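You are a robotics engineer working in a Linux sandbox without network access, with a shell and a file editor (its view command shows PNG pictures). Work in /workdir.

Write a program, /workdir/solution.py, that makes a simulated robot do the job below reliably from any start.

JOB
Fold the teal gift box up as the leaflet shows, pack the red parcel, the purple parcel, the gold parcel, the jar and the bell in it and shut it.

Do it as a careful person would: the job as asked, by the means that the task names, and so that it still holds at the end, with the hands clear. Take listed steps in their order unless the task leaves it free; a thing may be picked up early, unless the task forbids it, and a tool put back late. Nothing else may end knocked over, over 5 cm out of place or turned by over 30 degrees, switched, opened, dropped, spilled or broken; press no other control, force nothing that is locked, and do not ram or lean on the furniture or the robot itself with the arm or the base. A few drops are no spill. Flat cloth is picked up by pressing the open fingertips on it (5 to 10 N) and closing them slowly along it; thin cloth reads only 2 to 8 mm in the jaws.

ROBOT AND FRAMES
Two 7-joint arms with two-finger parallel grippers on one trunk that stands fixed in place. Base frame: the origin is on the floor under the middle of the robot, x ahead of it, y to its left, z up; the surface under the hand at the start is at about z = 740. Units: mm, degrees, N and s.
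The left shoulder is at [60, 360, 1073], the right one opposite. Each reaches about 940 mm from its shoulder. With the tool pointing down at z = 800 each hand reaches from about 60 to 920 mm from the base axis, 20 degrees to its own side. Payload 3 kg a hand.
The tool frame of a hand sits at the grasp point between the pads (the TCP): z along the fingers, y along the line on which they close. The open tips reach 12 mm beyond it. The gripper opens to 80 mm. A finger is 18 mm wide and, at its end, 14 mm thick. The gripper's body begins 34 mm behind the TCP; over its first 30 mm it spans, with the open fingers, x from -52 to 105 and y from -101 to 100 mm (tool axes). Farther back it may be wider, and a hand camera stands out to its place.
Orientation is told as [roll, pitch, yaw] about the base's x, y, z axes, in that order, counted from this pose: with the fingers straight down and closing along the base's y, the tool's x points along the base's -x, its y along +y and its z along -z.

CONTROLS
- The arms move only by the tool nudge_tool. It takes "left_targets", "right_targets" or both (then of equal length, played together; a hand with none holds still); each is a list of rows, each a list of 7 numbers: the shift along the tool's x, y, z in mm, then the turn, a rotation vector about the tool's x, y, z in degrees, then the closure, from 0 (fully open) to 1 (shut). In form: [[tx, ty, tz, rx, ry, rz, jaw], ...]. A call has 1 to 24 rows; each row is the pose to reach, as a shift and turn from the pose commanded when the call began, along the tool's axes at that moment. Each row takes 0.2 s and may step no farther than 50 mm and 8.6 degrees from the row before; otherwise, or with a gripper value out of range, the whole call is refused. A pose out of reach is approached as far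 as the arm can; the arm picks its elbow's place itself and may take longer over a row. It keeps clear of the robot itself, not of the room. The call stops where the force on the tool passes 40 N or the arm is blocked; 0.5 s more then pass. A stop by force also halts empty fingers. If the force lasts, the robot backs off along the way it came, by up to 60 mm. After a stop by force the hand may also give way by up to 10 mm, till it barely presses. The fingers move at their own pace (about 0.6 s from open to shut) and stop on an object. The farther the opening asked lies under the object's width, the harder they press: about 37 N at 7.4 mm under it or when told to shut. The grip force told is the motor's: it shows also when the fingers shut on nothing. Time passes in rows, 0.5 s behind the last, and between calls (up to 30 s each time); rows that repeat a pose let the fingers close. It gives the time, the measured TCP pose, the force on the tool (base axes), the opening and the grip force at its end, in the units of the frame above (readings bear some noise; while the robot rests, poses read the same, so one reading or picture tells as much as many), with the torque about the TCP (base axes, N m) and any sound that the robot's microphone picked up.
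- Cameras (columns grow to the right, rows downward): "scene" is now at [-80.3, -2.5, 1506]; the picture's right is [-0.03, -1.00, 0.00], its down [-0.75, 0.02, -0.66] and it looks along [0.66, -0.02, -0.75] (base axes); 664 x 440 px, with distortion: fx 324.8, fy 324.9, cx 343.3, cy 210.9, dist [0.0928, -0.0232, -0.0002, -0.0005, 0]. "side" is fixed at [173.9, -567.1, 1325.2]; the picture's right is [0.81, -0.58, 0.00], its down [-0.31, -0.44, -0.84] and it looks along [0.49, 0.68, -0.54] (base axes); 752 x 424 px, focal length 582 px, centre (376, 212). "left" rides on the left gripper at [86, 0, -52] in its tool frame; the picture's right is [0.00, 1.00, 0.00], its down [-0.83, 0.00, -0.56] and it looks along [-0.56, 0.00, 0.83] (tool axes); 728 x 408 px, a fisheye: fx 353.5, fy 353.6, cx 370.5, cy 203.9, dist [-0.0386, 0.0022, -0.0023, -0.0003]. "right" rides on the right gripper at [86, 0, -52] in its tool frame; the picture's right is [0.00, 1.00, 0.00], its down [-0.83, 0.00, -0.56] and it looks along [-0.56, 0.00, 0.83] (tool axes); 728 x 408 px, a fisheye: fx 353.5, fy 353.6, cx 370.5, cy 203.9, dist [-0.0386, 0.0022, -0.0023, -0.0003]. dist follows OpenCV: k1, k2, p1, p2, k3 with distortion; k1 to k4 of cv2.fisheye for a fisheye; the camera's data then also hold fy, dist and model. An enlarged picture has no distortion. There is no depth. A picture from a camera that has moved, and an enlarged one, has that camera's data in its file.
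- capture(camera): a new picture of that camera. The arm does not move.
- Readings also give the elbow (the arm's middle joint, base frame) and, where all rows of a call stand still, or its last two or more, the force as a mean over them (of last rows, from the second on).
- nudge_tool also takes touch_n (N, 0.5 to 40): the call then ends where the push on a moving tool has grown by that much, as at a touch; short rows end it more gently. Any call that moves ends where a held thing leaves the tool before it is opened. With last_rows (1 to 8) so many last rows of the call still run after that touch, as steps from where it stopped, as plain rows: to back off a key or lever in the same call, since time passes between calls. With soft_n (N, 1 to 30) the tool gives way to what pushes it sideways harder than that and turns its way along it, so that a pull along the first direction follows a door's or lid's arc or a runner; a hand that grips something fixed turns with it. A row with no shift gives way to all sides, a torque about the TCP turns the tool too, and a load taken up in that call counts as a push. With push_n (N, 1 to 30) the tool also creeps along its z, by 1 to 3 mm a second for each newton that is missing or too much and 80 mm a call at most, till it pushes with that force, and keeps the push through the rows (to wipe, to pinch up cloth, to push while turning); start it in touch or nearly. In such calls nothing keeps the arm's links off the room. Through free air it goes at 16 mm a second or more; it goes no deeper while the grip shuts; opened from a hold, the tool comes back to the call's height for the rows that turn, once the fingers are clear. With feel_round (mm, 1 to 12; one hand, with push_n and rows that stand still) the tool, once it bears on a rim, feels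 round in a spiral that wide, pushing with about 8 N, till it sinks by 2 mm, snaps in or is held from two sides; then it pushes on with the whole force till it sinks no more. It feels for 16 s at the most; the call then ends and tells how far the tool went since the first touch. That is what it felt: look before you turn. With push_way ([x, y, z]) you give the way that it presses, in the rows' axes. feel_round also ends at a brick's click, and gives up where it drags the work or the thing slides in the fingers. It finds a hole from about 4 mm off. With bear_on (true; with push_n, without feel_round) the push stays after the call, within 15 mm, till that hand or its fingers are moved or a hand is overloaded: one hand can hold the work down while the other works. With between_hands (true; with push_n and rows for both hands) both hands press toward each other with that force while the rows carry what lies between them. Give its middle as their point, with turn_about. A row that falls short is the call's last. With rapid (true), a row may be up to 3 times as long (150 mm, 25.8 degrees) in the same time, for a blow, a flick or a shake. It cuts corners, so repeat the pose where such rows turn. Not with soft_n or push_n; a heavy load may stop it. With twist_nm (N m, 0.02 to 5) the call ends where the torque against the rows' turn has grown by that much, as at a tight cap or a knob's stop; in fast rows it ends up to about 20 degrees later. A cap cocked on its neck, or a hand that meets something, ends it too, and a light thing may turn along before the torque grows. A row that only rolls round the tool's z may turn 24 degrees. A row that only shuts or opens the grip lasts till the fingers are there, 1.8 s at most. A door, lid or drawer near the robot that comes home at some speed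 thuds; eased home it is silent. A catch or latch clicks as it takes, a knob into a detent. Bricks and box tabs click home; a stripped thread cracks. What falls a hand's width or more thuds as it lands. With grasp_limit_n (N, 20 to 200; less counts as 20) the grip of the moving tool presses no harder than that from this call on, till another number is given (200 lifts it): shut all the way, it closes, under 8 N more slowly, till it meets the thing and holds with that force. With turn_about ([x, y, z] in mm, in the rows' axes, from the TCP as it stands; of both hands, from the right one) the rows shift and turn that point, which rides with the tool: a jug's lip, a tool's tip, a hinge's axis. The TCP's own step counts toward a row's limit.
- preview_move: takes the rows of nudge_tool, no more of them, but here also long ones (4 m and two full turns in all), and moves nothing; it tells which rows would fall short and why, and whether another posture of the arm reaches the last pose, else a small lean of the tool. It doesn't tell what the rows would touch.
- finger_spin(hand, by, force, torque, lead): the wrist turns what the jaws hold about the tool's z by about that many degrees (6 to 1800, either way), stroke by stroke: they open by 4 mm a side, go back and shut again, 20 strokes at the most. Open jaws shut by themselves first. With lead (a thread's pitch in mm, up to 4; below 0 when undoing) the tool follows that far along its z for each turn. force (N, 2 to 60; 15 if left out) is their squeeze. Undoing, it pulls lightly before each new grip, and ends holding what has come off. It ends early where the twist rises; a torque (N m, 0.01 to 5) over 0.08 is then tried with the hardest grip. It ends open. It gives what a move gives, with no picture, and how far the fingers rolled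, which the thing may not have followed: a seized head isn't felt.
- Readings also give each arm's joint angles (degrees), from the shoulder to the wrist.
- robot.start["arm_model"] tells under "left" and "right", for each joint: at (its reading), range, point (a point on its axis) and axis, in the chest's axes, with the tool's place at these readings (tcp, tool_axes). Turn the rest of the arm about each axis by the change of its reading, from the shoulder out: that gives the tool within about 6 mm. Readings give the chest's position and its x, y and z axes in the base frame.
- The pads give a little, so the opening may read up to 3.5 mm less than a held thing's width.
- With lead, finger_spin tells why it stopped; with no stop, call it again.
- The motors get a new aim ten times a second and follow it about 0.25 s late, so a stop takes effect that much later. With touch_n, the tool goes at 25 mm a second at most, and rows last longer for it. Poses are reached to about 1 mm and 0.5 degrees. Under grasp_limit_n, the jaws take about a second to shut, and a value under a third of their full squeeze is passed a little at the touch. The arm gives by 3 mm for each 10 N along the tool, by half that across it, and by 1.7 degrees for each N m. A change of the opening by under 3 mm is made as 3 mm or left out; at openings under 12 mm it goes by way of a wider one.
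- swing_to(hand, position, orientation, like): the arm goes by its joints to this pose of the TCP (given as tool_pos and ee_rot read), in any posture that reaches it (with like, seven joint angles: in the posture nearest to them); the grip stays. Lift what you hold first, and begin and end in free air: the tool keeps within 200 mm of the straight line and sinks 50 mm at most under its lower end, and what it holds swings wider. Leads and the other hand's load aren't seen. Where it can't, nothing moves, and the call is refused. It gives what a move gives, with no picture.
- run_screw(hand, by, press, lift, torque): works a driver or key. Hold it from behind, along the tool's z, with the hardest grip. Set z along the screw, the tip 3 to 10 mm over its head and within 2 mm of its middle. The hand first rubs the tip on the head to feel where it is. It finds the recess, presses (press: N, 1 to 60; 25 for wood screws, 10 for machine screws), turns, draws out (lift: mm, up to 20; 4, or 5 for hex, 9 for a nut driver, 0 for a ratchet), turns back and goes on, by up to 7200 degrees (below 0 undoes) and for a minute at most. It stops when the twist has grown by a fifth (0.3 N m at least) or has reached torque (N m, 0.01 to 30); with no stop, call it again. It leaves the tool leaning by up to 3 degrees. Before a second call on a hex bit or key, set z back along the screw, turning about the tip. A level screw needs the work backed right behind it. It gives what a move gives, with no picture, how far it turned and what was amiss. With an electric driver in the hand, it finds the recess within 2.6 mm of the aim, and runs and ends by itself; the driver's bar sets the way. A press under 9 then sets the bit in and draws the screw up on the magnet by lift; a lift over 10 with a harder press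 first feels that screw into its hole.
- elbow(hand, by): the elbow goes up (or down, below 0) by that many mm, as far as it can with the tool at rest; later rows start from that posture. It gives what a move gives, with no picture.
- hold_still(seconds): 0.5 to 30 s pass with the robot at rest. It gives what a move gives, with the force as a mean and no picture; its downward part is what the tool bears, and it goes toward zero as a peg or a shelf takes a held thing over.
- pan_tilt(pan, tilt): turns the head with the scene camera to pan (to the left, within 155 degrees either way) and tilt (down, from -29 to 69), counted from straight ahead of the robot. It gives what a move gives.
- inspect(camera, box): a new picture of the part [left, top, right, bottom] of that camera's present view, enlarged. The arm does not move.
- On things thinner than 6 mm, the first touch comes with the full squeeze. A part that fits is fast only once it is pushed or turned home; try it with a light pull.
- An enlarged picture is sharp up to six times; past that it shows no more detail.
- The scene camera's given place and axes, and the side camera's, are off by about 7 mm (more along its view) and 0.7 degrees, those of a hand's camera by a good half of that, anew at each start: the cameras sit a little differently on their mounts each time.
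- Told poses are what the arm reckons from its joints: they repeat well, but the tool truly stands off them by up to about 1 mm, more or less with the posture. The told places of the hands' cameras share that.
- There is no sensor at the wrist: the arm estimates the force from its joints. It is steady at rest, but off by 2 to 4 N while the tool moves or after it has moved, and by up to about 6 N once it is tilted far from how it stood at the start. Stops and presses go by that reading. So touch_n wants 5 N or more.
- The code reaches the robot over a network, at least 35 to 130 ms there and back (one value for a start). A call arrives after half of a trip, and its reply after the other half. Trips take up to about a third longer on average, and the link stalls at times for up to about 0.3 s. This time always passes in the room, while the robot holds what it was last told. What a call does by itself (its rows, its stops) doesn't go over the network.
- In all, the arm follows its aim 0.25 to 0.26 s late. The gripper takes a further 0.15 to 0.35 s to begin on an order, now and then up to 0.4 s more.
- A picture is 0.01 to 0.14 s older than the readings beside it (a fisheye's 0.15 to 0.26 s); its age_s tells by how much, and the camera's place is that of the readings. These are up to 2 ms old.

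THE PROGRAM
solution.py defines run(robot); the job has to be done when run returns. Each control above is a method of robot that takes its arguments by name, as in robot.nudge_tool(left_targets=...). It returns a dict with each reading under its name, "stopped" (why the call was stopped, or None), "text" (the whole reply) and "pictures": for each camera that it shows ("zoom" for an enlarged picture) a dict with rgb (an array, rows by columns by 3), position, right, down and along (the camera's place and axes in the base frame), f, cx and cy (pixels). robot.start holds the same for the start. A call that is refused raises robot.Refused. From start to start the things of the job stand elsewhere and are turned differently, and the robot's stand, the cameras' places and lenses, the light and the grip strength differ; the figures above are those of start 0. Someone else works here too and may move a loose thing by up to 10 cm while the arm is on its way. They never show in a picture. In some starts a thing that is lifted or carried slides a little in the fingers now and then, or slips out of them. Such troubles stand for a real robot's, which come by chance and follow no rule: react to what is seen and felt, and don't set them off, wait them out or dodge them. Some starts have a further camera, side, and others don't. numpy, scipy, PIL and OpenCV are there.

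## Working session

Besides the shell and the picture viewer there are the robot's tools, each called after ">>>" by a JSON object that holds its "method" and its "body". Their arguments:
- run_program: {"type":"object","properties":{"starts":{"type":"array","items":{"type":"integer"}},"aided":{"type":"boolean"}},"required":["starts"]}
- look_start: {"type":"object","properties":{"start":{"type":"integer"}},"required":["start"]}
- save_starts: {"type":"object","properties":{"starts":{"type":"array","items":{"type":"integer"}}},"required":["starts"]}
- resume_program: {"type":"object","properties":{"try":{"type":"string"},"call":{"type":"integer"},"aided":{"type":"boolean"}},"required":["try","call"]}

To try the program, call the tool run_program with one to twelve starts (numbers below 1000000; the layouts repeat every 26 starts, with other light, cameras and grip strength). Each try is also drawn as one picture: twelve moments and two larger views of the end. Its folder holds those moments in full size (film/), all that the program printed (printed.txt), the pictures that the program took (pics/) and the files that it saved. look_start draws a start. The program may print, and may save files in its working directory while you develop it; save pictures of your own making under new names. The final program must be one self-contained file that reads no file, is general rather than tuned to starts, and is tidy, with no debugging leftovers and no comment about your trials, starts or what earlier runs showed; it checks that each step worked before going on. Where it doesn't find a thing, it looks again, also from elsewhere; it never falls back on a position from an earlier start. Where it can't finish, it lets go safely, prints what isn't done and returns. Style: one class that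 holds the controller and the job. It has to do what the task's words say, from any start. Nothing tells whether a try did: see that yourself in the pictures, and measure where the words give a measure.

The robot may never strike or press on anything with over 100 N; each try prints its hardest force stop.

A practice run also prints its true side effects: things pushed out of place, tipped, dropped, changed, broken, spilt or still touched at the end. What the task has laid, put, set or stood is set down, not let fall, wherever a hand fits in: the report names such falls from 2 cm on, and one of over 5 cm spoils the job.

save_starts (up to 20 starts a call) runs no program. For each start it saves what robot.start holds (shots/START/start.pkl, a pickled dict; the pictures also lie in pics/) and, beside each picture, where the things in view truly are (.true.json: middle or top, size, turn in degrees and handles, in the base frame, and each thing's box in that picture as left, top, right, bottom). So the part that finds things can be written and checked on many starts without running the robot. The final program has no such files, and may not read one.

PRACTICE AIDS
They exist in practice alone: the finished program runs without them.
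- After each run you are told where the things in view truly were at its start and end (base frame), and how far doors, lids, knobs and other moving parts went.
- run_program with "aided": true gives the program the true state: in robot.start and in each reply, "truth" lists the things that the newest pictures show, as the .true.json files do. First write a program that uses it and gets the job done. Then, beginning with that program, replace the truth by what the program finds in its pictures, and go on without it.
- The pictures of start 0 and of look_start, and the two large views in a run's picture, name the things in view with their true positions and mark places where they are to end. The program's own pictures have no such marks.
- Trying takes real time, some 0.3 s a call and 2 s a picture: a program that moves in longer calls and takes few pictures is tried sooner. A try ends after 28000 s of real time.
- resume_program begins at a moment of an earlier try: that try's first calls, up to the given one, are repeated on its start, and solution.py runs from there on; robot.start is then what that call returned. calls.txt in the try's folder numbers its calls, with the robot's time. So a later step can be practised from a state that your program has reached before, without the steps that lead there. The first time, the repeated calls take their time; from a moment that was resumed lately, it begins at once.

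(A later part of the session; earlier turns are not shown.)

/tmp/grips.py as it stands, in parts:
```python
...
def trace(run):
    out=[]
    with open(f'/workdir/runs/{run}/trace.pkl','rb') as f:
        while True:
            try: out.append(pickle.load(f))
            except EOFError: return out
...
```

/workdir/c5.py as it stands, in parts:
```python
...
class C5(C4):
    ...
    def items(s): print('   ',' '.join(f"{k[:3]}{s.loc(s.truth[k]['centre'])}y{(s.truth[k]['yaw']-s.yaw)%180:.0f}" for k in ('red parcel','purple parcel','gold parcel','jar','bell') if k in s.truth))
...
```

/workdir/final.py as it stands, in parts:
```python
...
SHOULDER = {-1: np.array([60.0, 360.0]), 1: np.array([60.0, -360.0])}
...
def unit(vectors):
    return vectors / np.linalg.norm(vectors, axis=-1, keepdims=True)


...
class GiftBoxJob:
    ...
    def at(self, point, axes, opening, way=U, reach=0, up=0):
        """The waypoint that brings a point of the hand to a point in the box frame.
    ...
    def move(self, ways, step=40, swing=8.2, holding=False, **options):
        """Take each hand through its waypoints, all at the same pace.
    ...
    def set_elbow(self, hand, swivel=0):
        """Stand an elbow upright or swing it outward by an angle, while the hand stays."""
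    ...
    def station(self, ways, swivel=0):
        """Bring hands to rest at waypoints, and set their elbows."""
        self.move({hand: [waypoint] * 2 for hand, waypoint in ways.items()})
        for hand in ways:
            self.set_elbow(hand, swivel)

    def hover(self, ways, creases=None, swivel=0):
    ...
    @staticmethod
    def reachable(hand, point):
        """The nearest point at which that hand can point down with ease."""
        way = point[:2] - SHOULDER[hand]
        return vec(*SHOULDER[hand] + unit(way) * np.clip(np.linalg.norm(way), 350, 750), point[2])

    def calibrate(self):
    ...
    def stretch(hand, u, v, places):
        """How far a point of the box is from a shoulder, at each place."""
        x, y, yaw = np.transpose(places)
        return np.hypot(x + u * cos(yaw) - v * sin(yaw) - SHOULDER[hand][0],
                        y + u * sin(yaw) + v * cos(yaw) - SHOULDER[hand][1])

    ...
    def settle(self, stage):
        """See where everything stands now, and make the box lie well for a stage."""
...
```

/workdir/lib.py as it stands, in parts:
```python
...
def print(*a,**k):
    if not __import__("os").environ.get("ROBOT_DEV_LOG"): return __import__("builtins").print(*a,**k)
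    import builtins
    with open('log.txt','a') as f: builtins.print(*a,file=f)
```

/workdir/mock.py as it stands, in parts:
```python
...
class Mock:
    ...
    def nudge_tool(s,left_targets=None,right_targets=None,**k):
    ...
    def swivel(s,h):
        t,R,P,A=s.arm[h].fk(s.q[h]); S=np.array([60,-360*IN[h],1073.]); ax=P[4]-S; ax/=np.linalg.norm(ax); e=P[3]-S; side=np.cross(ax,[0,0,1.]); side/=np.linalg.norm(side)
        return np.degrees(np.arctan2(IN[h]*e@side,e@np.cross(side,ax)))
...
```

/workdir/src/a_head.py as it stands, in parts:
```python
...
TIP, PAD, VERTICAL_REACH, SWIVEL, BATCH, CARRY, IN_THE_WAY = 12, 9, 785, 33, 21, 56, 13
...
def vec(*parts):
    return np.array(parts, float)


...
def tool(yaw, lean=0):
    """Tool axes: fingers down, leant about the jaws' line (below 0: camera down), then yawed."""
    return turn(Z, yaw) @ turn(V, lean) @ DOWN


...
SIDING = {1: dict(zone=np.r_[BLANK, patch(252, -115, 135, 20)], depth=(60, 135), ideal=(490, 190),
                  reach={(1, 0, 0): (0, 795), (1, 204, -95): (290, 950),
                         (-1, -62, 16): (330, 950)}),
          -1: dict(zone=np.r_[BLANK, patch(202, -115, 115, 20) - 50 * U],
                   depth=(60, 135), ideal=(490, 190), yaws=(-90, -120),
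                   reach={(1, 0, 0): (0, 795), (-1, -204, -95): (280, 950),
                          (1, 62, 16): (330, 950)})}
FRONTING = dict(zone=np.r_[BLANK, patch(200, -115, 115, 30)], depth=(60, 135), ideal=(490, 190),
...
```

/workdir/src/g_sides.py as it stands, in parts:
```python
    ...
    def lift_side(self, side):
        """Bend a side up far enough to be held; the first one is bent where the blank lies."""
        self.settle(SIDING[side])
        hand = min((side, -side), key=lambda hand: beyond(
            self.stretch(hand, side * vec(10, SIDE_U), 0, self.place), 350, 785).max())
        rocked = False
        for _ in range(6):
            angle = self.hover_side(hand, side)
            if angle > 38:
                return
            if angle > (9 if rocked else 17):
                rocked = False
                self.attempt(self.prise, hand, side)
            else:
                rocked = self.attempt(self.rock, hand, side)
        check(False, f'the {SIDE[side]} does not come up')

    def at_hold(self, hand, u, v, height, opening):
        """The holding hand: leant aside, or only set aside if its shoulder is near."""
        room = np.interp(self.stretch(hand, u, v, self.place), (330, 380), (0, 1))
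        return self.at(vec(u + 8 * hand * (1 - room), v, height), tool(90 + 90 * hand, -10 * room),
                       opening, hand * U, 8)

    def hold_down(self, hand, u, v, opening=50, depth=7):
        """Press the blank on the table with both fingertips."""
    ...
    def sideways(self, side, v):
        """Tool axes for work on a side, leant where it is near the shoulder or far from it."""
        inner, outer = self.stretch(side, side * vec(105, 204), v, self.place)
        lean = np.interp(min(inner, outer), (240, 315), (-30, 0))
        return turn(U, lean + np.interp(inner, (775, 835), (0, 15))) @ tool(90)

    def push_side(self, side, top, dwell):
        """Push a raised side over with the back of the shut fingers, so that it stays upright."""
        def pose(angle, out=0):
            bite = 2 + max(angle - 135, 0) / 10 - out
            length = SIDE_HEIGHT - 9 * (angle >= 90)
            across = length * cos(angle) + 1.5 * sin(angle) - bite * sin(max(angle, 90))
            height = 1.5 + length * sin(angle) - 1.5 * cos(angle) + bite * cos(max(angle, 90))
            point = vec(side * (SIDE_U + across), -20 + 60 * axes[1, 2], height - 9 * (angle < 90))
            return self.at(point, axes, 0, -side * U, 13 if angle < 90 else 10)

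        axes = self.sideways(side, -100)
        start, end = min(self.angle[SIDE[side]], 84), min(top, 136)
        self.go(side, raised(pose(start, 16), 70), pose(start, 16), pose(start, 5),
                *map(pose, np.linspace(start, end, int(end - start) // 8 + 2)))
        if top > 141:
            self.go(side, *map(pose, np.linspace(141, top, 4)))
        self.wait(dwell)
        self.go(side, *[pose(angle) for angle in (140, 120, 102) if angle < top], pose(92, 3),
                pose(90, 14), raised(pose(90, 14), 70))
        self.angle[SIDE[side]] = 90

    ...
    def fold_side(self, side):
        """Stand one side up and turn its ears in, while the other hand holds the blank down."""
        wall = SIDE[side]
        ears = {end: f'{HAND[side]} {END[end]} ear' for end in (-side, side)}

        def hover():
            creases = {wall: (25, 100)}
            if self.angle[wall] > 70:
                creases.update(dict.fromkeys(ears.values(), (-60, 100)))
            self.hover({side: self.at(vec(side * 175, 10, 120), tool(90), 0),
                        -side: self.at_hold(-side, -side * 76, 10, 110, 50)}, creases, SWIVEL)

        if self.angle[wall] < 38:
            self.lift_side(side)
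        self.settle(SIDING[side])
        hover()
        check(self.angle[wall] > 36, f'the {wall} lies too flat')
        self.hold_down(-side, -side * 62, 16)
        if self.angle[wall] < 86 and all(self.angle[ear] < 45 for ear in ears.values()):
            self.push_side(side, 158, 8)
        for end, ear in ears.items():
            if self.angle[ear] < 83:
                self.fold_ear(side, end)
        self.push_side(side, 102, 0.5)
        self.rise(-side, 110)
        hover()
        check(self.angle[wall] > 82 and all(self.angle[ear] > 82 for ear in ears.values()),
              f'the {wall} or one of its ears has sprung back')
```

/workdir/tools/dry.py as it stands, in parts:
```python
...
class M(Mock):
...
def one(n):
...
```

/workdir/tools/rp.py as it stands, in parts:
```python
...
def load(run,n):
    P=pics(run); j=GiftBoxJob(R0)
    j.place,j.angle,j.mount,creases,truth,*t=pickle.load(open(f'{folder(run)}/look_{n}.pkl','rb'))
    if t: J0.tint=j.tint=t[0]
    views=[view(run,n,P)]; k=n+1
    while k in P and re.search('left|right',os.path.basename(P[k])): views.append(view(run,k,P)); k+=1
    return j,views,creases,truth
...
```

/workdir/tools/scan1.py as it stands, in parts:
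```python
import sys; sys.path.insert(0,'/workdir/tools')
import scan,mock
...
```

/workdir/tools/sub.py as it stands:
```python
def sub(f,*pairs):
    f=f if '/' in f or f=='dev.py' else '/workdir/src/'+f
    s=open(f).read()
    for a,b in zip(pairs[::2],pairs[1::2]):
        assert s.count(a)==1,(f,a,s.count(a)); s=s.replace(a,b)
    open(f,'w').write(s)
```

```bash
cd /workdir; cut -c1-200 runs/108_start13/log.txt; ./q 150 '!!|STOP|Error|shut\?' | grep -v start13 | tail -20
```

```text
#0 t0 prepare 
#11 t15 lift_side -1
  #13 look (402 179 19) d(0 0 -0) sh0.75 err(0.2 -0.5 -0.3) 
  place (307 208 -120) margin 11 edge 207
  #18 look (402 177 19) d(-1 -1 0) sh0.59 err(-0.9 -1.4 -0.1) LS2/0
#19 t27 rock 1 -1
  #21 conf (402 178 19) d(0 0 -0) sh0.59 err(-0.4 -1.3 -0.2) 
  #31 look (407 181 19) d(-1 1 0) sh0.56 err(-0.0 -1.2 0.1) LS18/16
#32 t50 prise 1 -1
  #34 conf (407 181 19) d(-0 1 -0) sh0.56 err(-0.1 -0.6 -0.3) 
  #44 look (392 176 20) d(2 1 1) sh0.51 err(0.4 -0.8 0.0) LS59/59
#45 t64 lift_side 1
  #49 look (393 178 20) d(1 1 -0) sh0.58 err(1.7 0.2 -0.2) LS76/59
  place (317 120 -90) margin -13 edge 207
  #65 look (393 178 20) d(0 -0 -0) sh0.69 err(1.7 0.1 -0.2) LS76/59
  place (317 120 -90) margin -0 edge 207
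  #81 look (393 178 20) d(-0 -0 -0) sh0.68 err(1.7 0.1 -0.2) LS76/59
  place (317 120 -90) margin 12 edge 207
  #86 look (391 176 20) d(-2 -1 0) sh0.49 err(-0.7 -0.9 -0.2) LS61/59
  #89 conf (391 176 20) d(0 0 -0) sh0.48 err(-0.4 -0.6 -0.3) 
  #98 look (318 116 -90) d(-1 1 0) sh0.92 err(-0.8 0.3 -0.5) LS59/59
  stay (318 116 -90) margin 8 edge 207
  #102 look (318 116 -89) d(-0 -0 0) sh0.71 err(-1.0 -0.2 -0.3) RS3/1
#103 t169 rock 1 1
  #105 conf (318 116 -89) d(0 0 -0) sh0.72 err(-0.9 0.1 -0.3) 
  #115 look (319 124 -90) d(-0 1 -0) sh0.67 err(-1.3 -0.0 0.3) RS13/16
#116 t192 prise 1 1
  #118 conf (319 124 -90) d(0 0 -0) sh0.80 err(-1.2 0.3 0.2) 
  #121 prise:943 STOP stopped in row 2 (right hand): the force on the tool passed its limit at 40 N (the readings are from after the stop); the commanded pose is 
!! prise: stopped in row 2 (right hand): the force on the tool passed its limit at 40 N (the readings are from after the stop); the commanded pose is now the measured one
  #124 look (319 133 -90) d(-9 0 -0) sh0.64 err(-1.8 0.3 -0.0) RS10/14
#125 t201 rock 1 1
  #127 conf (320 133 -90) d(0 0 -0) sh0.67 err(-1.7 0.5 -0.0) 
!! rock: the side's edge has slipped off the finger
  #138 look (320 140 -90) d(0 0 -0) sh0.69 err(-1.5 0.6 -0.3) RS24/26
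#139 t222 prise 1 1
  #141 conf (320 140 -90) d(0 0 -0) sh0.73 err(-1.3 0.6 -0.4) 
  #150 look (320 130 -91) d(-7 1 -1) sh0.66 err(-1.9 0.3 -0.2) RS51/54
#151 t235 fold_side 1
  #154 look (320 129 -91) d(0 0 -0) sh0.92 err(-1.4 0.4 -0.4) LS58/59 RS55/54
  stay (320 129 -91) margin 9 edge 207
#158 set_elbow:632 REFUSED it found no way there; nothing moved
  #160 look (321 130 -91) d(-0 0 0) sh0.70 err(-1.7 0.5 -0.3) RS54/54
  #164 conf (320 129 -91) d(1 -0 -0) sh0.67 err(-1.1 0.3 -0.5) 
  #168 conf (321 129 -92) d(0 0 -0) sh0.59 err(-1.2 0.7 -0.5) 
  #171 push_side:1016 STOP  short by 36.0 mm and 0.0 degrees)
!! fold_side: a pose is out of reach
#173 t266 fold_side 1
  #177 look (318 130 -91) d(-0 -2 0) sh0.92 err(-0.7 0.2 -0.0) LS58/58 RS55/54
  stay (318 130 -91) margin 12 edge 207
#181 set_elbow:632 REFUSED it found no way there; nothing moved
  #183 look (318 130 -91) d(-0 -0 0) sh0.73 err(-0.9 -0.1 -0.0) RS53/54
  #187 conf (318 129 -91) d(0 0 -0) sh0.61 err(-1.4 0.3 -0.1) 
  #191 conf (318 129 -91) d(0 0 -0) sh0.59 err(-1.5 0.2 -0.1) 
  #194 push_side:1016 STOP  short by 22.0 mm and 0.0 degrees)
!! fold_side: a pose is out of reach
#196 t301 fold_side 1
  #200 look (316 130 -91) d(0 -2 0) sh0.92 err(-1.7 0.8 0.3) LS58/58 RS54/54
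  stay (316 130 -91) margin 15 edge 207
#204 set_elbow:632 REFUSED it found no way there; nothing moved
  #206 look (316 130 -91) d(0 -0 -0) sh0.73 err(-1.6 0.7 0.2) RS54/54
  #210 conf (316 129 -91) d(1 -0 -0) sh0.67 err(-1.0 0.6 0.2) 
  #214 conf (316 129 -91) d(1 0 -0) sh0.58 err(-1.0 1.0 -0.8) 
  #217 push_side:1016 STOP  short by 35.0 mm and 0.0 degrees)
!! fold_side: a pose is out of reach
#219 t335 fold_side 1
  #223 look (314 129 -90) d(0 -2 0) sh0.92 err(-1.2 0.7 -0.4) LS58/58 RS55/54
  stay (314 129 -90) margin 17 edge 207
#227 set_elbow:632 REFUSED it found no way there; nothing moved
  #229 look (314 129 -90) d(0 -0 -0) sh0.72 err(-1.1 0.7 -0.4) RS54/54
  #233 conf (313 129 -90) d(1 -0 -0) sh0.66 err(-0.5 0.5 -0.5) 
  #237 conf (314 129 -90) d(1 0 -0) sh0.58 err(-0.5 0.7 -0.4) 
  #240 push_side:1016 STOP  short by 34.0 mm and 0.0 degrees)
!! fold_side: a pose is out of reach
#242 t371 park -1 1
!! Not done: fold the right side and its ears; fold the left side and its ears; fold and lock the front wall; fold the back wall, flap and wings; pack the presents; shut the box
end #245 t384
== 108_start2000
 #96 rock:919 STOP stopped in row 14 (right hand): the held thing left the tool; the commanded pose is now the measured one
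!! rock: the side's edge has slipped off the finger
 #245 lock_front:1138 STOP stopped in row 5 (right hand): the held thing left the tool; the commanded pose is now the measured one
 #339 pick:1407 STOP stopped in row 3 (right hand): the held thing left the tool; the commanded pose is now the measured one
!! pack_presents: stopped in row 3 (right hand): the held thing left the tool; the commanded pose is now the measured one
 #405 put:1472 STOP stopped in row 7 (right hand): the held thing left the tool; the commanded pose is now the measured one
!! pack_presents: stopped in row 7 (right hand): the held thing left the tool; the commanded pose is now the measured one
 #471 shut? False BW37/40 LID5/0 FL/59
 #487 shut? False BW37/40 LID5/0 FL/59
 #534 shut? True BW87/87 LID95/94 FL/85
!! Done.
== 108_start21
 #216 lock_front:1138 STOP stopped in row 5 (right hand): the held thing left the tool; the commanded pose is now the measured one
!! pack_presents: the red parcel is not in the grip
!! pack_presents: the purple parcel has been moved
 #473 shut? False BW38/39 LID2/0 FL/59
 #487 shut? False BW38/39 LID2/0 FL/59
 #534 shut? True BW88/87 LID93/95 FL/85
!! Done.
```

```bash
cd /workdir; grep -E 'pick|put|see ' runs/108_start2000/full.txt | sed 's/ q(.*//' | cut -c1-150 | head -90
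```

```text
  #14 see red parcel scene off0 (500 -109 14) err (-0 -0) -3
  #14 see purple parcel scene off0 (668 -58 180) err (-4 -2) -4
  #14 see gold parcel scene off0 (766 -177 182) err (-4 -2) -2
  #14 see jar scene off0 (617 -147 39) err (1 -3) -61
  #14 see bell scene off0 (602 -214 2) err (-3 -1) -65
  #47 see red parcel scene off3 (498 -109 16) err (-2 -0) -1
  #47 see purple parcel scene off1 (668 -59 179) err (-4 -3) -5
  #47 see gold parcel scene off0 (766 -177 182) err (-4 -2) -2
  #47 see jar scene off1 (616 -146 44) err (0 -2) -56
  #47 see bell scene off5 (597 -213 3) err (-8 0) -64
  #64 see red parcel scene off3 (500 -109 14) err (-0 -0) -3
  #64 see purple parcel scene off1 (668 -58 179) err (-4 -2) -5
  #64 see gold parcel scene off1 (766 -177 183) err (-4 -2) -1
  #64 see jar scene off1 (618 -146 31) err (2 -2) -69
  #64 see bell scene off4 (601 -214 6) err (-4 -1) -61
  #126 see red parcel scene off1 (499 -109 15) err (-1 -0) -2
  #126 see purple parcel scene off1 (669 -59 179) err (-3 -3) -5
  #126 see gold parcel scene off1 (765 -177 182) err (-5 -2) -2
  #126 see jar scene off2 (616 -146 61) err (-0 -2) -39
  #126 see bell scene off1 (602 -213 13) err (-3 -0) -54
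  #168 see red parcel scene off1 (499 -110 15) err (-1 -1) -2
  #168 see purple parcel scene off1 (668 -58 179) err (-4 -2) -5
  #168 see gold parcel scene off5 (761 -178 181) err (-9 -3) -3
  #168 see jar scene off2 (618 -147 31) err (2 -3) -69
  #168 see bell scene off1 (602 -214 33) err (-3 -1) -34
  #210 see red parcel scene off2 (500 -109 14) err (-0 -0) -3
  #210 see purple parcel scene off1 (668 -58 179) err (-4 -2) -5
  #210 see gold parcel scene off5 (765 -177 182) err (-5 -2) -2
  #210 see jar scene off1 (618 -146 31) err (2 -2) -69
  #210 see bell scene off0 (602 -214 2) err (-3 -1) -65
  #260 see red parcel scene off0 (500 -109 14) err (-0 -0) -3
  #260 see purple parcel scene off1 (669 -58 179) err (-3 -2) -5
  #260 see gold parcel scene off1 (765 -177 181) err (-5 -2) -3
  #260 see jar scene off1 (617 -146 44) err (1 -2) -56
  #260 see bell scene off0 (602 -214 2) err (-3 -1) -65
  #305 see red parcel scene off2 (499 -109 16) err (-1 -0) -1
  #305 see purple parcel scene off2 (668 -58 181) err (-4 -2) -3
  #305 see gold parcel scene off1 (765 -178 182) err (-5 -3) -2
  #305 see jar scene off1 (617 -146 29) err (1 -2) -71
  #305 see bell scene off1 (601 -214 13) err (-4 -1) -54
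  #308 see red parcel right off2 (498 -107 16) err (-2 2) -1
#309 t485 pick:1398 R(344 12 64) F(0 -1 -0) w71.4 g0
  #310 see red parcel right off0 (498 -107 16) err (-2 2) -1
#312 t489 pick:1404 R(343 12 31) F(-1 0 1) w55.9 g0
#313 t491 pick:1405 R(343 12 31) F(-1 0 1) w48.1 g13
#314 t492 pick:1407 R(344 12 87) F(0 -1 -2) w48.1 g13
#315 t494 put:1472 R(40 -10 86) F(1 -0 -0) w48.1 g13
#320 t497 put:1475 R(-60 5 81) F(-1 -1 0) w48.1 g13
#326 t502 put:1483 R(-60 6 36) F(-0 -2 -1) w48.1 g13
#327 t503 put:1484 R(-60 6 34) F(0 -0 0) w48.1 g13
#328 t505 put:1487 R(-58 7 104) F(1 0 0) w54.9 g0
  #329 see red parcel right off6 (500 299 180) err (5 2) -1
  #333 see purple parcel right off7 (672 -53 184) err (0 3) -0
#334 t512 pick:1398 R(292 181 63) F(-0 -1 -0) w72.0 g0
  #335 see purple parcel right off1 (672 -54 184) err (0 2) -0
#337 t517 pick:1404 R(293 181 30) F(-1 -1 0) w56.0 g0
#338 t518 pick:1405 R(293 181 31) F(-0 -0 0) w48.1 g12
#339 t520 pick:1407 R(293 180 88) F(0 -1 -0) w46.2 g1
  #339 pick:1407 STOP stopped in row 3 (right hand): the held thing left the tool; the commanded pose is now the measured one
  #345 see purple parcel scene off6 (673 -58 180) err (1 -2) -4
  #345 see gold parcel scene off0 (765 -177 181) err (-5 -2) -3
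  #345 see jar scene off1 (617 -147 39) err (1 -3) -61
  #345 see bell scene off1 (602 -213 -1) err (-3 -0) -68
  #348 see purple parcel right off5 (672 -55 184) err (0 1) -0
#349 t533 pick:1398 R(290 170 64) F(1 0 1) w72.0 g0
  #350 see purple parcel right off1 (671 -55 184) err (-1 1) -0
#352 t538 pick:1404 R(290 170 31) F(-1 -0 -0) w56.0 g0
#353 t540 pick:1405 R(290 170 32) F(-1 -0 2) w48.1 g12
#354 t541 pick:1407 R(290 170 86) F(0 -0 -1) w48.1 g12
#355 t543 put:1472 R(40 -10 87) F(-0 -1 -0) w48.1 g12
#360 t545 put:1475 R(8 -9 82) F(-1 -1 -2) w48.1 g12
#366 t551 put:1483 R(-9 -9 37) F(-1 -0 -1) w48.1 g12
#367 t552 put:1484 R(-4 -9 35) F(-0 -1 3) w48.1 g11
#368 t554 put:1487 R(-4 -9 103) F(0 -0 -2) w54.9 g0
  #369 see purple parcel right off7 (504 242 179) err (7 1) -1
  #373 see gold parcel right off6 (769 -173 4) err (-1 2) 0
#374 t561 pick:1398 R(407 282 64) F(0 -0 1) w72.0 g0
  #375 see gold parcel right off2 (768 -174 184) err (-2 1) -0
#377 t566 pick:1404 R(407 283 31) F(0 -0 -0) w56.0 g0
#378 t568 pick:1405 R(407 283 31) F(0 -1 -0) w47.9 g11
#379 t569 pick:1407 R(407 283 87) F(-0 0 -0) w47.9 g12
#380 t572 put:1472 R(65 -11 86) F(-1 -0 0) w47.9 g12
#385 t574 put:1475 R(64 6 81) F(-1 -1 -1) w47.9 g12
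#391 t580 put:1483 R(35 6 37) F(-0 -1 -0) w47.9 g12
#392 t582 put:1484 R(73 7 34) F(1 0 0) w47.9 g12
#393 t584 put:1487 R(72 6 104) F(0 -0 -0) w54.9 g0
  #394 see gold parcel right off7 (502 165 178) err (6 1) -2
  #398 see jar right off4 (614 -145 54) err (-2 -1) -46
#399 t590 pick:1398 R(380 127 64) F(0 -0 -0) w64.2 g0
  #400 see jar right off3 (613 -148 15) err (-3 -4) -85
```

```bash
cd /workdir; grep -E 'pick|!!' runs/108_start21/full.txt | sed 's/ q(.*//' | cut -c1-150 | head -40; sed -n '/^#156 /,/^#173 /p' runs/108_start13/full.txt | cut -c1-250
```

```text
#317 t495 pick:1398 R(283 6 64) F(3 1 -0) w71.8 g0
#320 t500 pick:1404 R(283 6 31) F(1 2 1) w56.8 g0
#321 t502 pick:1405 R(283 6 31) F(2 2 1) w48.0 g12
#322 t503 pick:1407 R(283 6 87) F(0 1 0) w49.2 g0
!! pack_presents: the red parcel is not in the grip
#332 t516 pick:1398 R(276 -7 63) F(2 -0 1) w71.9 g0
#335 t521 pick:1404 R(276 -7 31) F(-0 0 0) w56.9 g0
#336 t523 pick:1405 R(276 -7 31) F(-1 -0 0) w47.4 g8
#337 t524 pick:1407 R(276 -7 87) F(1 2 -1) w47.4 g8
#357 t544 pick:1398 R(411 105 64) F(2 0 -0) w72.1 g0
!! pack_presents: the purple parcel has been moved
#368 t557 pick:1398 R(401 189 65) F(1 -0 0) w72.0 g0
#371 t561 pick:1404 R(402 190 32) F(0 1 -1) w57.0 g0
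#372 t563 pick:1405 R(402 190 32) F(0 1 -1) w48.1 g10
#373 t564 pick:1407 R(402 189 87) F(1 2 -3) w48.1 g11
#393 t585 pick:1398 R(266 245 65) F(2 -1 -1) w72.5 g0
#396 t590 pick:1404 R(267 245 32) F(0 1 -0) w57.5 g0
#397 t592 pick:1405 R(267 245 33) F(0 1 1) w47.8 g8
#398 t593 pick:1407 R(267 246 88) F(1 -0 -1) w47.8 g8
#418 t614 pick:1398 R(416 -20 64) F(2 0 1) w62.5 g0
#421 t619 pick:1404 R(416 -20 29) F(2 0 0) w47.8 g0
#422 t620 pick:1405 R(416 -20 30) F(1 1 0) w39.4 g15
#423 t622 pick:1407 R(416 -20 85) F(3 1 -1) w39.4 g15
#443 t642 pick:1398 R(287 137 64) F(1 0 -1) w50.2 g0
#446 t646 pick:1404 R(287 137 39) F(2 -0 0) w17.2 g0
#447 t648 pick:1405 R(287 137 39) F(2 -0 -0) w10.6 g19
#448 t650 pick:1407 R(287 137 94) F(3 1 -1) w10.6 g19
!! Done.
#156 t250 station:732 L(-76 10 123) F(0 0 1) w50.0 g0 q(19 -13 14 172 8 21 -68) R(175 10 132) F(-1 -0 0) w0.0 g33 q(7 0 42 154 0 26 51) LS58 RS54 LB0 RB0 LF-0 RF0 BW-0 FW0 WT-0
#157 t252 set_elbow:632 R(175 10 133) F(-1 -2 1) w0.0 g33 q(-43 31 86 150 -53 40 88) LS58 RS54 LB0 RB0 LF-0 RF0 BW-0 FW0 WT-0
#158 set_elbow:632 REFUSED it found no way there; nothing moved
#159 t255 set_elbow:632 L(-76 10 122) F(0 -0 1) w50.0 g0 q(74 -18 -55 170 -37 25 -37) LS58 RS54 LB0 RB0 LF-0 RF0 BW-0 FW0 WT-0
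  #160 look (321 130 -91) d(-0 0 0) sh0.70 err(-1.7 0.5 -0.3) RS54/54
#163 t257 hold_down:991 L(-62 16 67) F(-1 -0 1) w50.0 g0 q(93 8 -52 166 36 10 -85) LS58 LB0 RS54 BW-0 LF-0 FW0 RB0 RF0 WT-0
  #164 conf (320 129 -91) d(1 -0 -0) sh0.67 err(-1.1 0.3 -0.5) 
#167 t260 hold_down:993 L(-61 16 15) F(0 -3 28) w50.0 g0 q(48 19 -4 160 59 1 -105) LS58 BW0 LB0 RS54 FW0 LF-0 RB0 WT-0 RF0
  #168 conf (321 129 -92) d(0 0 -0) sh0.59 err(-1.2 0.7 -0.5) 
#171 t261 push_side:1016 R(176 8 132) F(-1 -0 1) w0.0 g33 q(-43 31 85 150 -53 40 88) LS58 BW0 LB0 RS54 FW0 LF-0 RB0 WT-0 RF0
  #171 push_side:1016 STOP  short by 36.0 mm and 0.0 degrees)
!! fold_side: a pose is out of reach
#172 t264 back_off:655 L(-62 16 128) F(1 0 -0) w58.0 g0 q(72 -16 -48 168 -29 25 -40) RS54 LS58 RB0 LB0 BW0 RF0 LF-0 FW0 WT-0
#173 t266 back_off:655 R(176 8 251) F(-1 -0 -0) w8.0 g0 q(-63 41 114 147 -43 60 84) LS58 LB0 BW0 LF-0 FW0 WT-0 IW-0 LID-0 LW1
```

```bash
cd /workdir; python - <<'E'
import pickle
f=open('runs/108_start13/trace.pkl','rb'); L=[]
try:
    while 1: L.append(pickle.load(f))
except EOFError: pass
for n,tag,name,k,r in L:
    if n in (171,194): print(n,tag,r['text'][:900]); print({a:b for a,b in r.items() if 'elbow' in a or 'joint' in a})
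E
ls runs/108_start13/film | head -20; ls runs/108_start13/pics | grep -E '^1(6|7)'
```

```text
171 push_side:1016 time_s: 261.2
left_tool_pos: [337.8, 190.8, 755.0]
left_ee_rot: [0.1, -0.1, -91.4]
left_wrist_force: [-3.0, 0.3, 27.9]
left_moment: [0.12, -0.06, 0.03]
left_gripper_width: 50.0
left_grip_force: 0.0
left_joint angles: [48.4, 19.2, -3.5, 159.9, 59.0, 1.4, -105.3]
left_elbow: [184.1, 227.0, 1344.0]
right_tool_pos: [325.0, -46.1, 871.7]
right_ee_rot: [0.0, -0.1, -1.4]
right_wrist_force: [-0.4, 1.5, 1.2]
right_moment: [-0.23, 0.03, 0.03]
right_gripper_width: 0.0
right_grip_force: 32.6
right_joint angles: [-43.1, 30.6, 85.4, 150.4, -52.7, 39.8, 88.2]
right_elbow: [238.2, -414.0, 1342.0]
right hand out of reach, approached as far as the arm can: row 1 (row 1: the arm would meet the other arm; short by 36.0 mm and 0.0 degrees)
right joints allow a turn about the tool's z of: [40.0, 0.0]
chest position: [-0.1, -0.0, 1073.0]
chest axes: [[1.0, 0.0, 0.0003], [0.0, 1.0, 0.0002], [-0.0003, -0.0002, 1
{'left_joint angles': [48.4, 19.2, -3.5, 159.9, 59.0, 1.4, -105.3], 'left_elbow': [184.1, 227.0, 1344.0], 'right_joint angles': [-43.1, 30.6, 85.4, 150.4, -52.7, 39.8, 88.2], 'right_elbow': [238.2, -414.0, 1342.0], "right joints allow a turn about the tool's z of": [40.0, 0.0]}
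194 push_side:1016 time_s: 296.1
left_tool_pos: [334.9, 191.8, 755.1]
left_ee_rot: [0.1, -0.2, -91.1]
left_wrist_force: [-3.5, -1.0, 27.9]
left_moment: [0.14, 0.3, -0.06]
left_gripper_width: 50.0
left_grip_force: 0.1
left_joint angles: [43.5, 18.8, 0.8, 161.1, 55.1, -0.2, -102.0]
left_elbow: [190.1, 234.9, 1345.9]
right_tool_pos: [312.7, -46.0, 863.0]
right_ee_rot: [0.1, 0.1, -0.9]
right_wrist_force: [0.2, 2.1, 0.8]
right_moment: [-0.3, 0.27, -0.05]
right_gripper_width: 0.0
right_grip_force: 32.5
right_joint angles: [-41.2, 29.7, 83.8, 151.7, -53.2, 37.7, 89.2]
right_elbow: [238.1, -407.1, 1343.0]
right hand out of reach, approached as far as the arm can: row 1 (row 1: the arm would meet the other arm; short by 22.0 mm and 0.0 degrees)
right joints allow a turn about the tool's z of: [40.0, 0.0]
chest position: [-0.1, 0.1, 1073.0]
chest axes: [[1.0, 0.0, 0.0003], [0.0, 1.0, 0.0001], [-0.0003, -0.0001, 1.0]
{'left_joint angles': [43.5, 18.8, 0.8, 161.1, 55.1, -0.2, -102.0], 'left_elbow': [190.1, 234.9, 1345.9], 'right_joint angles': [-41.2, 29.7, 83.8, 151.7, -53.2, 37.7, 89.2], 'right_elbow': [238.1, -407.1, 1343.0], "right joints allow a turn about the tool's z of": [40.0, 0.0]}
00_0s.png
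01_19s.png
02_47s.png
03_75s.png
04_97s.png
05_120s.png
06_143s.png
07_171s.png
08_216s.png
09_274s.png
10_314s.png
11_384s.png
165_zoom.json
165_zoom.png
166_right.json
166_right.png
168_zoom.json
168_zoom.png
169_right.json
169_right.png
178_zoom.json
178_zoom.png
179_right.json
179_right.png
```

View /workdir/runs/108_start13/film.png

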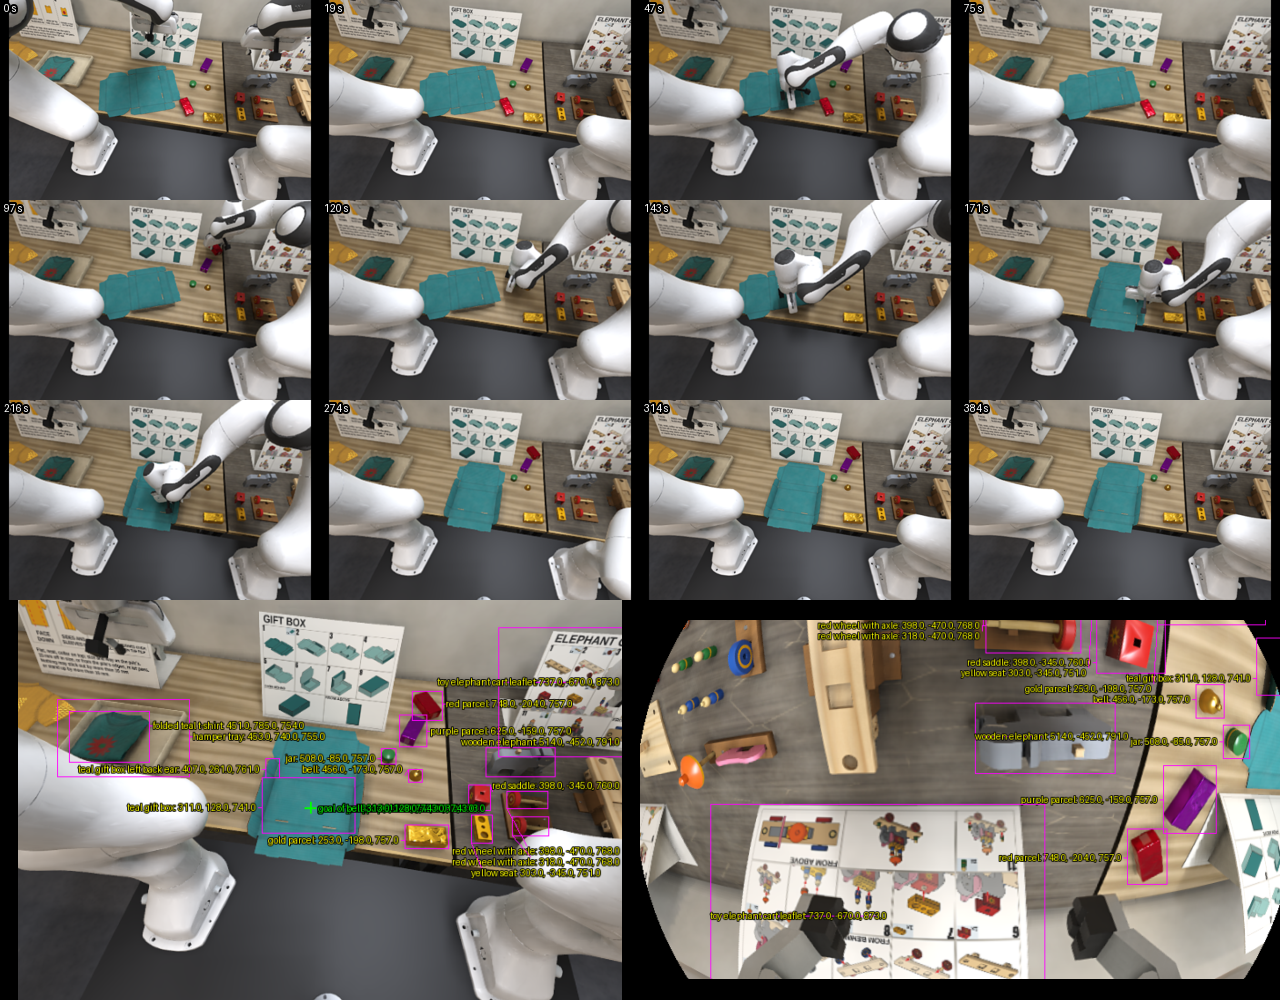

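```bash
cd /workdir; cat arm.py; python - <<'E'
import pickle,numpy as np
f=open('runs/108_start13/trace.pkl','rb'); L=[]
try:
    while 1: L.append(pickle.load(f))
except EOFError: pass
for n,tag,name,k,r in L:
    if 155<=n<=168 and 'left_elbow' in r: print(n,tag,name,r['left_tool_pos'],r['left_joint angles'],r['left_elbow'],np.round(k.get('like',[])))
E
```

```text
from lib import *
class Arm:
    def __init__(s,m,chest):
        s.at=np.radians(m['at']); s.rng=np.radians(m['range']); s.pt=np.array(m['point'])+chest; s.ax=np.array(m['axis']); s.ax/=np.linalg.norm(s.ax,axis=1)[:,None]
        s.tcp=np.array(m['tcp'])+chest; s.R=Rot.from_matrix(np.array(m['tool_axes']).T).as_matrix()
        s.K=[np.array([[0,-a[2],a[1]],[a[2],0,-a[0]],[-a[1],a[0],0]]) for a in s.ax]
    def fk(s,q):
        R=np.eye(3); t=np.zeros(3); P=[]; A=[]
        for i in range(7):
            P.append(R@s.pt[i]+t); A.append(R@s.ax[i]); d=q[i]-s.at[i]; K=s.K[i]
            Ri=np.eye(3)+np.sin(d)*K+(1-np.cos(d))*K@K
            t=t+R@(s.pt[i]-Ri@s.pt[i]); R=R@Ri
        return R@s.tcp+t,R@s.R,np.array(P),np.array(A)
    def ik(s,q,p,R,pull=0.0,home=None):
        q=q.copy()
        for it in range(60):
            t,Rt,P,A=s.fk(q)
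            e=np.r_[(p-t)/1000,Rot.from_matrix(R@Rt.T).as_rotvec()*0.3]
            n=np.linalg.norm(e)
            if n<3e-4: break
            J=np.vstack([np.cross(A,t-P).T/1000,A.T*0.3]); e*=min(1,0.04/n)
            Ji=J.T@np.linalg.inv(J@J.T+1e-4*np.eye(6))
            dq=Ji@e
            for _ in range(2):
                stuck=((q<=s.rng[:,0]+1e-6)&(dq<0))|((q>=s.rng[:,1]-1e-6)&(dq>0))
                if not stuck.any(): break
                J=J*~stuck; dq=J.T@np.linalg.solve(J@J.T+1e-3*np.eye(6),e)
            if pull: dq+=(np.eye(7)-Ji@J)@(home-q)*pull*min(1,n/0.04)
            q=np.clip(q+dq,s.rng[:,0],s.rng[:,1])
        return q,n*1000
    def rods(s,q,inward):
        t,R,P,A=s.fk(q); W=P[4]; f=A[4]*np.sign(A[4]@(W-P[3])); sd=A[5]*inward; z=R[:,2]; x=R[:,0]; y=R[:,1]
        return [(P[0],P[2],65),(P[3]-55*A[3],P[3]+55*A[3],60),(W-350*f,W-190*f,58),(W-180*f+55*sd,W+95*sd,38),(W-5*sd,W+80*sd,52),(W,t-207*z,52),
                (t-250*z,t-150*z,47),(t-128*z-55*y,t-128*z+55*y,42),(t-62*z-78*y,t-62*z+78*y,30),(t-92*z-75*y,t-92*z+75*y,33),
                (t-60*z+90*x,t-100*z+30*x,22),(t-60*z-36*x,t-60*z-36*x,25),(t-10*z-48*y,t-10*z+48*y,20)]
def balls(rods):
    C=[];r=[]
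    for a,b,q in rods:
        n=int(np.linalg.norm(b-a)/25)+2; C.append(np.linspace(a,b,n)); r+=[q]*n
    return np.vstack(C),np.array(r)
def gap(A,B):
    return (np.linalg.norm(A[0][:,None]-B[0][None],axis=2)-A[1][:,None]-B[1][None]).min()
156 station:732 nudge_tool [332.2, 205.1, 862.6] [18.6, -12.8, 13.6, 171.7, 8.4, 20.9, -67.5] [61.0, 339.0, 1398.9] []
157 set_elbow:632 swing_to [332.2, 204.9, 862.8] [18.7, -12.9, 13.5, 171.7, 8.5, 20.9, -67.5] [61.0, 339.0, 1398.9] [-43.  33.  85. 150. -55.  42.  89.]
159 set_elbow:632 swing_to [331.9, 205.0, 861.5] [74.4, -18.1, -55.3, 169.8, -37.2, 25.3, -36.6] [111.0, 430.1, 1388.0] [ 77. -19. -59. 170. -40.  26. -35.]
163 hold_down:991 nudge_tool [338.3, 191.7, 806.7] [93.2, 8.0, -52.0, 166.5, 35.7, 10.5, -85.2] [120.0, 261.9, 1379.0] []
167 hold_down:993 nudge_tool [337.8, 190.8, 755.0] [48.4, 19.2, -3.5, 159.9, 59.0, 1.4, -105.4] [183.8, 228.1, 1344.1] []
```

```bash
cd /workdir; export OMP_NUM_THREADS=1 OPENBLAS_NUM_THREADS=1; cat > /tmp/cmp.py <<'E'
import sys; sys.path.insert(0,'/workdir')
import pickle,numpy as np,mock
from mock import *
np.set_printoptions(precision=0,suppress=True,linewidth=200)
f=open(f'runs/{sys.argv[1]}/trace.pkl','rb'); L=[]
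try:
    while 1: L.append(pickle.load(f))
except EOFError: pass
prev=None; m=Mock(13,quiet=True)
for n,tag,name,k,r in L:
    if 'left_elbow' not in r or name in('capture','inspect'): continue
    if prev and name=='nudge_tool' and not r['stopped']:
        for h in m.arm:
            m.q[h]=np.radians(prev[h+'_joint angles']); m.cmd[h]=(np.array(prev[h+'_tool_pos']),rot(prev[h+'_ee_rot']))
        m.nudge_tool(**k)
        for h in m.arm:
            if k.get(h+'_targets'):
                d=np.degrees(m.q[h])-r[h+'_joint angles']
                if abs(d).max()>12: print(n,tag,h[0],'from',np.array(prev[h+'_joint angles']),'real',np.array(r[h+'_joint angles']),'mock',np.degrees(m.q[h]))
    prev=r
E
python /tmp/cmp.py 108_start13 | head -40
```

```text
167 hold_down:993 l from [ 93.   8. -52. 166.  36.  10. -85.] real [  48.   19.   -4.  160.   59.    1. -105.] mock [  62.   22.  -14.  157.   74.    5. -117.]
171 push_side:1016 r from [-43.  31.  86. 150. -53.  40.  88.] real [-43.  31.  85. 150. -53.  40.  88.] mock [ -5.  40.  54. 139. -67.  34. 105.]
186 hold_down:991 l from [ 74. -19. -55. 170. -38.  25. -36.] real [ 98.   8. -56. 166.  39.  12. -87.] mock [ 83.   6. -44. 168.  26.   9. -78.]
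190 hold_down:993 l from [ 98.   8. -56. 166.  39.  12. -87.] real [  43.   19.    1.  161.   55.   -0. -102.] mock [  66.   23.  -18.  157.   76.    7. -118.]
194 push_side:1016 r from [-43.  31.  86. 150. -52.  40.  87.] real [-41.  30.  84. 152. -53.  38.  89.] mock [ -5.  39.  53. 139. -66.  34. 105.]
213 hold_down:993 l from [ 95.   7. -54. 167.  36.  10. -84.] real [  47.   19.   -2.  161.   60.    1. -105.] mock [  62.   22.  -14.  157.   75.    6. -117.]
217 push_side:1016 r from [-43.  31.  86. 150. -53.  40.  87.] real [-43.  31.  86. 151. -53.  40.  88.] mock [ -5.  39.  54. 139. -67.  34. 105.]
236 hold_down:993 l from [ 94.   7. -53. 168.  34.  10. -82.] real [  45.   19.    1.  161.   58.   -0. -103.] mock [  61.   22.  -13.  157.   76.    5. -117.]
240 push_side:1016 r from [-43.  31.  86. 151. -52.  40.  87.] real [-43.  30.  86. 151. -53.  39.  88.] mock [ -4.  39.  53. 140. -67.  33. 105.]
```

```bash
cd /workdir; export OMP_NUM_THREADS=1 OPENBLAS_NUM_THREADS=1
python - <<'E'
import sys; sys.path.insert(0,'/workdir/tools')
from sub import sub
sub('g_sides.py','(330, 380), (0, 1))','(375, 400), (0, 1))')
sub('g_sides.py','''    def push_side(self, side, top, dwell):''','''    def push_side(self, side, v, top, dwell):''')
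sub('g_sides.py','across), -20 + 60 * axes[1, 2], height','across), v + 60 * axes[1, 2], height')
sub('g_sides.py','''        def hover():
            creases = {wall: (25, 100)}''','''        def hover():
            creases = {wall: (25, 100)}''')
sub('g_sides.py','''            self.hover({side: self.at(vec(side * 175, 10, 120), tool(90), 0),
                        -side: self.at_hold(-side, -side * 76, 10, 110, 50)}, creases, SWIVEL)
''','''            self.hover({side: self.at(vec(side * 175, 10, 120), self.sideways(side, 10), 0),
                        -side: self.at_hold(-side, -side * 76, back + 10, 110, 50)},
                       creases, SWIVEL)
''')
sub('g_sides.py','''        self.settle(SIDING[side])
        hover()
''','''        self.settle(SIDING[side])
        back = np.interp(self.stretch(-side, -side * 62, 16, self.place), (345, 395), (45, 0))
        hover()
''')
sub('g_sides.py','self.hold_down(-side, -side * 62, 16)','self.hold_down(-side, -side * 62, back + 16)')
sub('g_sides.py','self.push_side(side, 158, 8)','self.push_side(side, back - 20, 158, 8)')
sub('g_sides.py','self.push_side(side, 102, 0.5)','self.push_side(side, back - 20, 102, 0.5)')
sub('a_head.py','(-1, -62, 16): (330, 950)','(-1, -62, 16): (345, 950)')
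sub('a_head.py','(1, 62, 16): (330, 950)','(1, 62, 16): (395, 950)')
E
python tools/build.py
cat > /tmp/sw.py <<'E'
import sys; sys.path.insert(0,'/workdir'); sys.path.insert(0,'/workdir/tools')
import dry; from dry import *
final.print=lambda *a:None
np.set_printoptions(precision=0,suppress=True,linewidth=200)
old=M.swing_to
def sw(s,hand,position,orientation,like):
    q=np.degrees(s.q[hand]); r=old(s,hand,position,orientation,like)
    f=[f.function for f in inspect.stack(0) if f.function in dry.STEPS][0]
    if like[3]>157: print(f,hand,np.array(position),'from',q,'like',np.array(like),'swivel',round(s.swivel(hand)))
    return r
M.swing_to=sw
print(one(int(sys.argv[1])))
E
python /tmp/sw.py 13; python /tmp/sw.py 3
```

```text
fold_side left [378. 201. 862.] from [ 10.  -6.  18. 164.   5.  22. -67.] like [-79.  33.  93. 160. -60.  39. -22.] swivel 33
fold_side left [404. 355. 872.] from [ -8. -10.  10. 166.   4.  24. -32.] like [-111.   34.   99.  162.  -58.   40.   11.] swivel 33
fold_front left [378. 250. 862.] from [ 18.  -9.   3. 168.  30.  20. -98.] like [-96.  33.  94. 165. -55.  29. -40.] swivel 33
13 t779 sw39 edge 208 R[322 120]m-13 r>red [ 748 -204] R[322 120]m-3 r>jar[508 -96] R[322 120]m11 path m11 R[322 120]m11 r[ 307  208 -120]m15 path m22 F[317 168]m17 path m19 L[317 192]m17 l>gold[ 340 -108] hover_side[rj7:1] pick[leaflet5] drag[rj7:0] push_side[gap3 dq33] fold_ear[rj7:2 left4] fold_wing[dq45]
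3 t617 sw34 edge 315 R[444 248]m15 path m25 R[444 248]m15 push_side[gap6]
```

```bash
cd /workdir; export OMP_NUM_THREADS=1 OPENBLAS_NUM_THREADS=1
python - <<'E'
import sys; sys.path.insert(0,'/workdir/tools')
from sub import sub
sub('f_find.py','''        """Bring hands to rest at waypoints, and set their elbows."""
        self.move({hand: [waypoint] * 2 for hand, waypoint in ways.items()})
        for hand in ways:
            self.set_elbow(hand, swivel)
''','''        """Bring hands to rest at waypoints; set their elbows before they get near the shoulder."""
        roomy = {hand: (self.reachable(hand, position, 400, np.inf), *rest)
                 for hand, (position, *rest) in ways.items()}
        self.move({hand: [waypoint] * 2 for hand, waypoint in roomy.items()})
        for hand in ways:
            self.set_elbow(hand, swivel)
        if any(np.linalg.norm(roomy[hand][0] - ways[hand][0]) > 1 for hand in ways):
            self.move({hand: [waypoint] * 2 for hand, waypoint in ways.items()})
''','''    def reachable(hand, point):
        """The nearest point at which that hand can point down with ease."""
        way = point[:2] - SHOULDER[hand]
        return vec(*SHOULDER[hand] + unit(way) * np.clip(np.linalg.norm(way), 350, 750), point[2])
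''','''    def reachable(hand, point, near=350, far=750):
        """The nearest point at which that hand can point down with ease."""
        way = point[:2] - SHOULDER[hand]
        return vec(*SHOULDER[hand] + unit(way) * np.clip(np.linalg.norm(way), near, far), point[2])
''')
E
python tools/build.py; awk 'length>100' final.py; python /tmp/sw.py 13;  python /tmp/p13.py 13 | cut -c1-200
```

```text
13 t787 sw40 edge 208 R[322 120]m-13 r>red [ 748 -204] R[322 120]m-3 r>jar[508 -96] R[322 120]m11 path m11 R[322 120]m11 r[ 307  208 -120]m15 path m22 F[317 168]m17 path m19 L[317 192]m17 l>gold[ 340 -108] hover_side[rj7:1] pick[leaflet5] drag[rj7:0] push_side[gap3] fold_ear[rj7:2 left4] fold_wing[dq45]
207.66842231354187 -276.0 {'left side': (array([ 208., 1001.,    0.]), array([900., 500.,  60.]), 0), 'leaflet': (array([834., 136.,  -1.]), array([203., 215., 270.]), 0.35)}
path 1 -1.0 [394. 174.  19.] [323. 120. -90.]
path 1 1.0 [323. 105. -90.] [323. 120. -90.]
fold_ear 1041 (53, 0, (2, 'rj7'), 24) r[120. -67.  36.] q[  1.  32.  49. 146. -64.  26. 107.]
path 1 1.0 [323. 125. -90.] [ 308.  208. -120.]
drag 845 (209, 0, (0, 'rj7'), 12) r[122.  -0.  37.] q[ 42.  28.  22. 135. -29.  22. 119.]
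drag 846 (201, 0, (0, 'rj7'), 6) r[122.  -0. 112.] q[ 34.  17.  32. 137. -19.  30. 111.]
hover_side 963 (205, 0, (1, 'rj7'), 8) r[135.  -0. 117.] q[ 16.  19.  49. 139. -28.  31. 118.]
drag 836 (205, 0, (2, 'rj7'), 6) r[118.   0.  67.] q[ 37.  25.  28. 135. -27.  25. 117.]
drag 838 (206, 0, (0, 'rj7'), 5) r[118.   0.  26.] q[ 44.  30.  20. 133. -29.  21. 119.]
drag 839 (209, 0, (0, 'rj7'), 1) r[122.  -0.  40.] q[ 43.  28.  22. 135. -28.  22. 118.]
path 1 1.0 [ 308.  208. -120.] [318. 168. -90.]
fold_wing 1259 (96, 0, (26, 'rj6'), 45) r[133. 151. 124.] q[ 36.  28.  12. 116. 112.   5. -89.]
['R[322 120]m-13', 'r>red [ 748 -204]', 'R[322 120]m-3', 'r>jar[508 -96]', 'R[322 120]m11', 'path m11', 'R[322 120]m11', 'r[ 307  208 -120]m15', 'path m22', 'F[317 168]m17', 'path m19', 'L[317 192]m17
```

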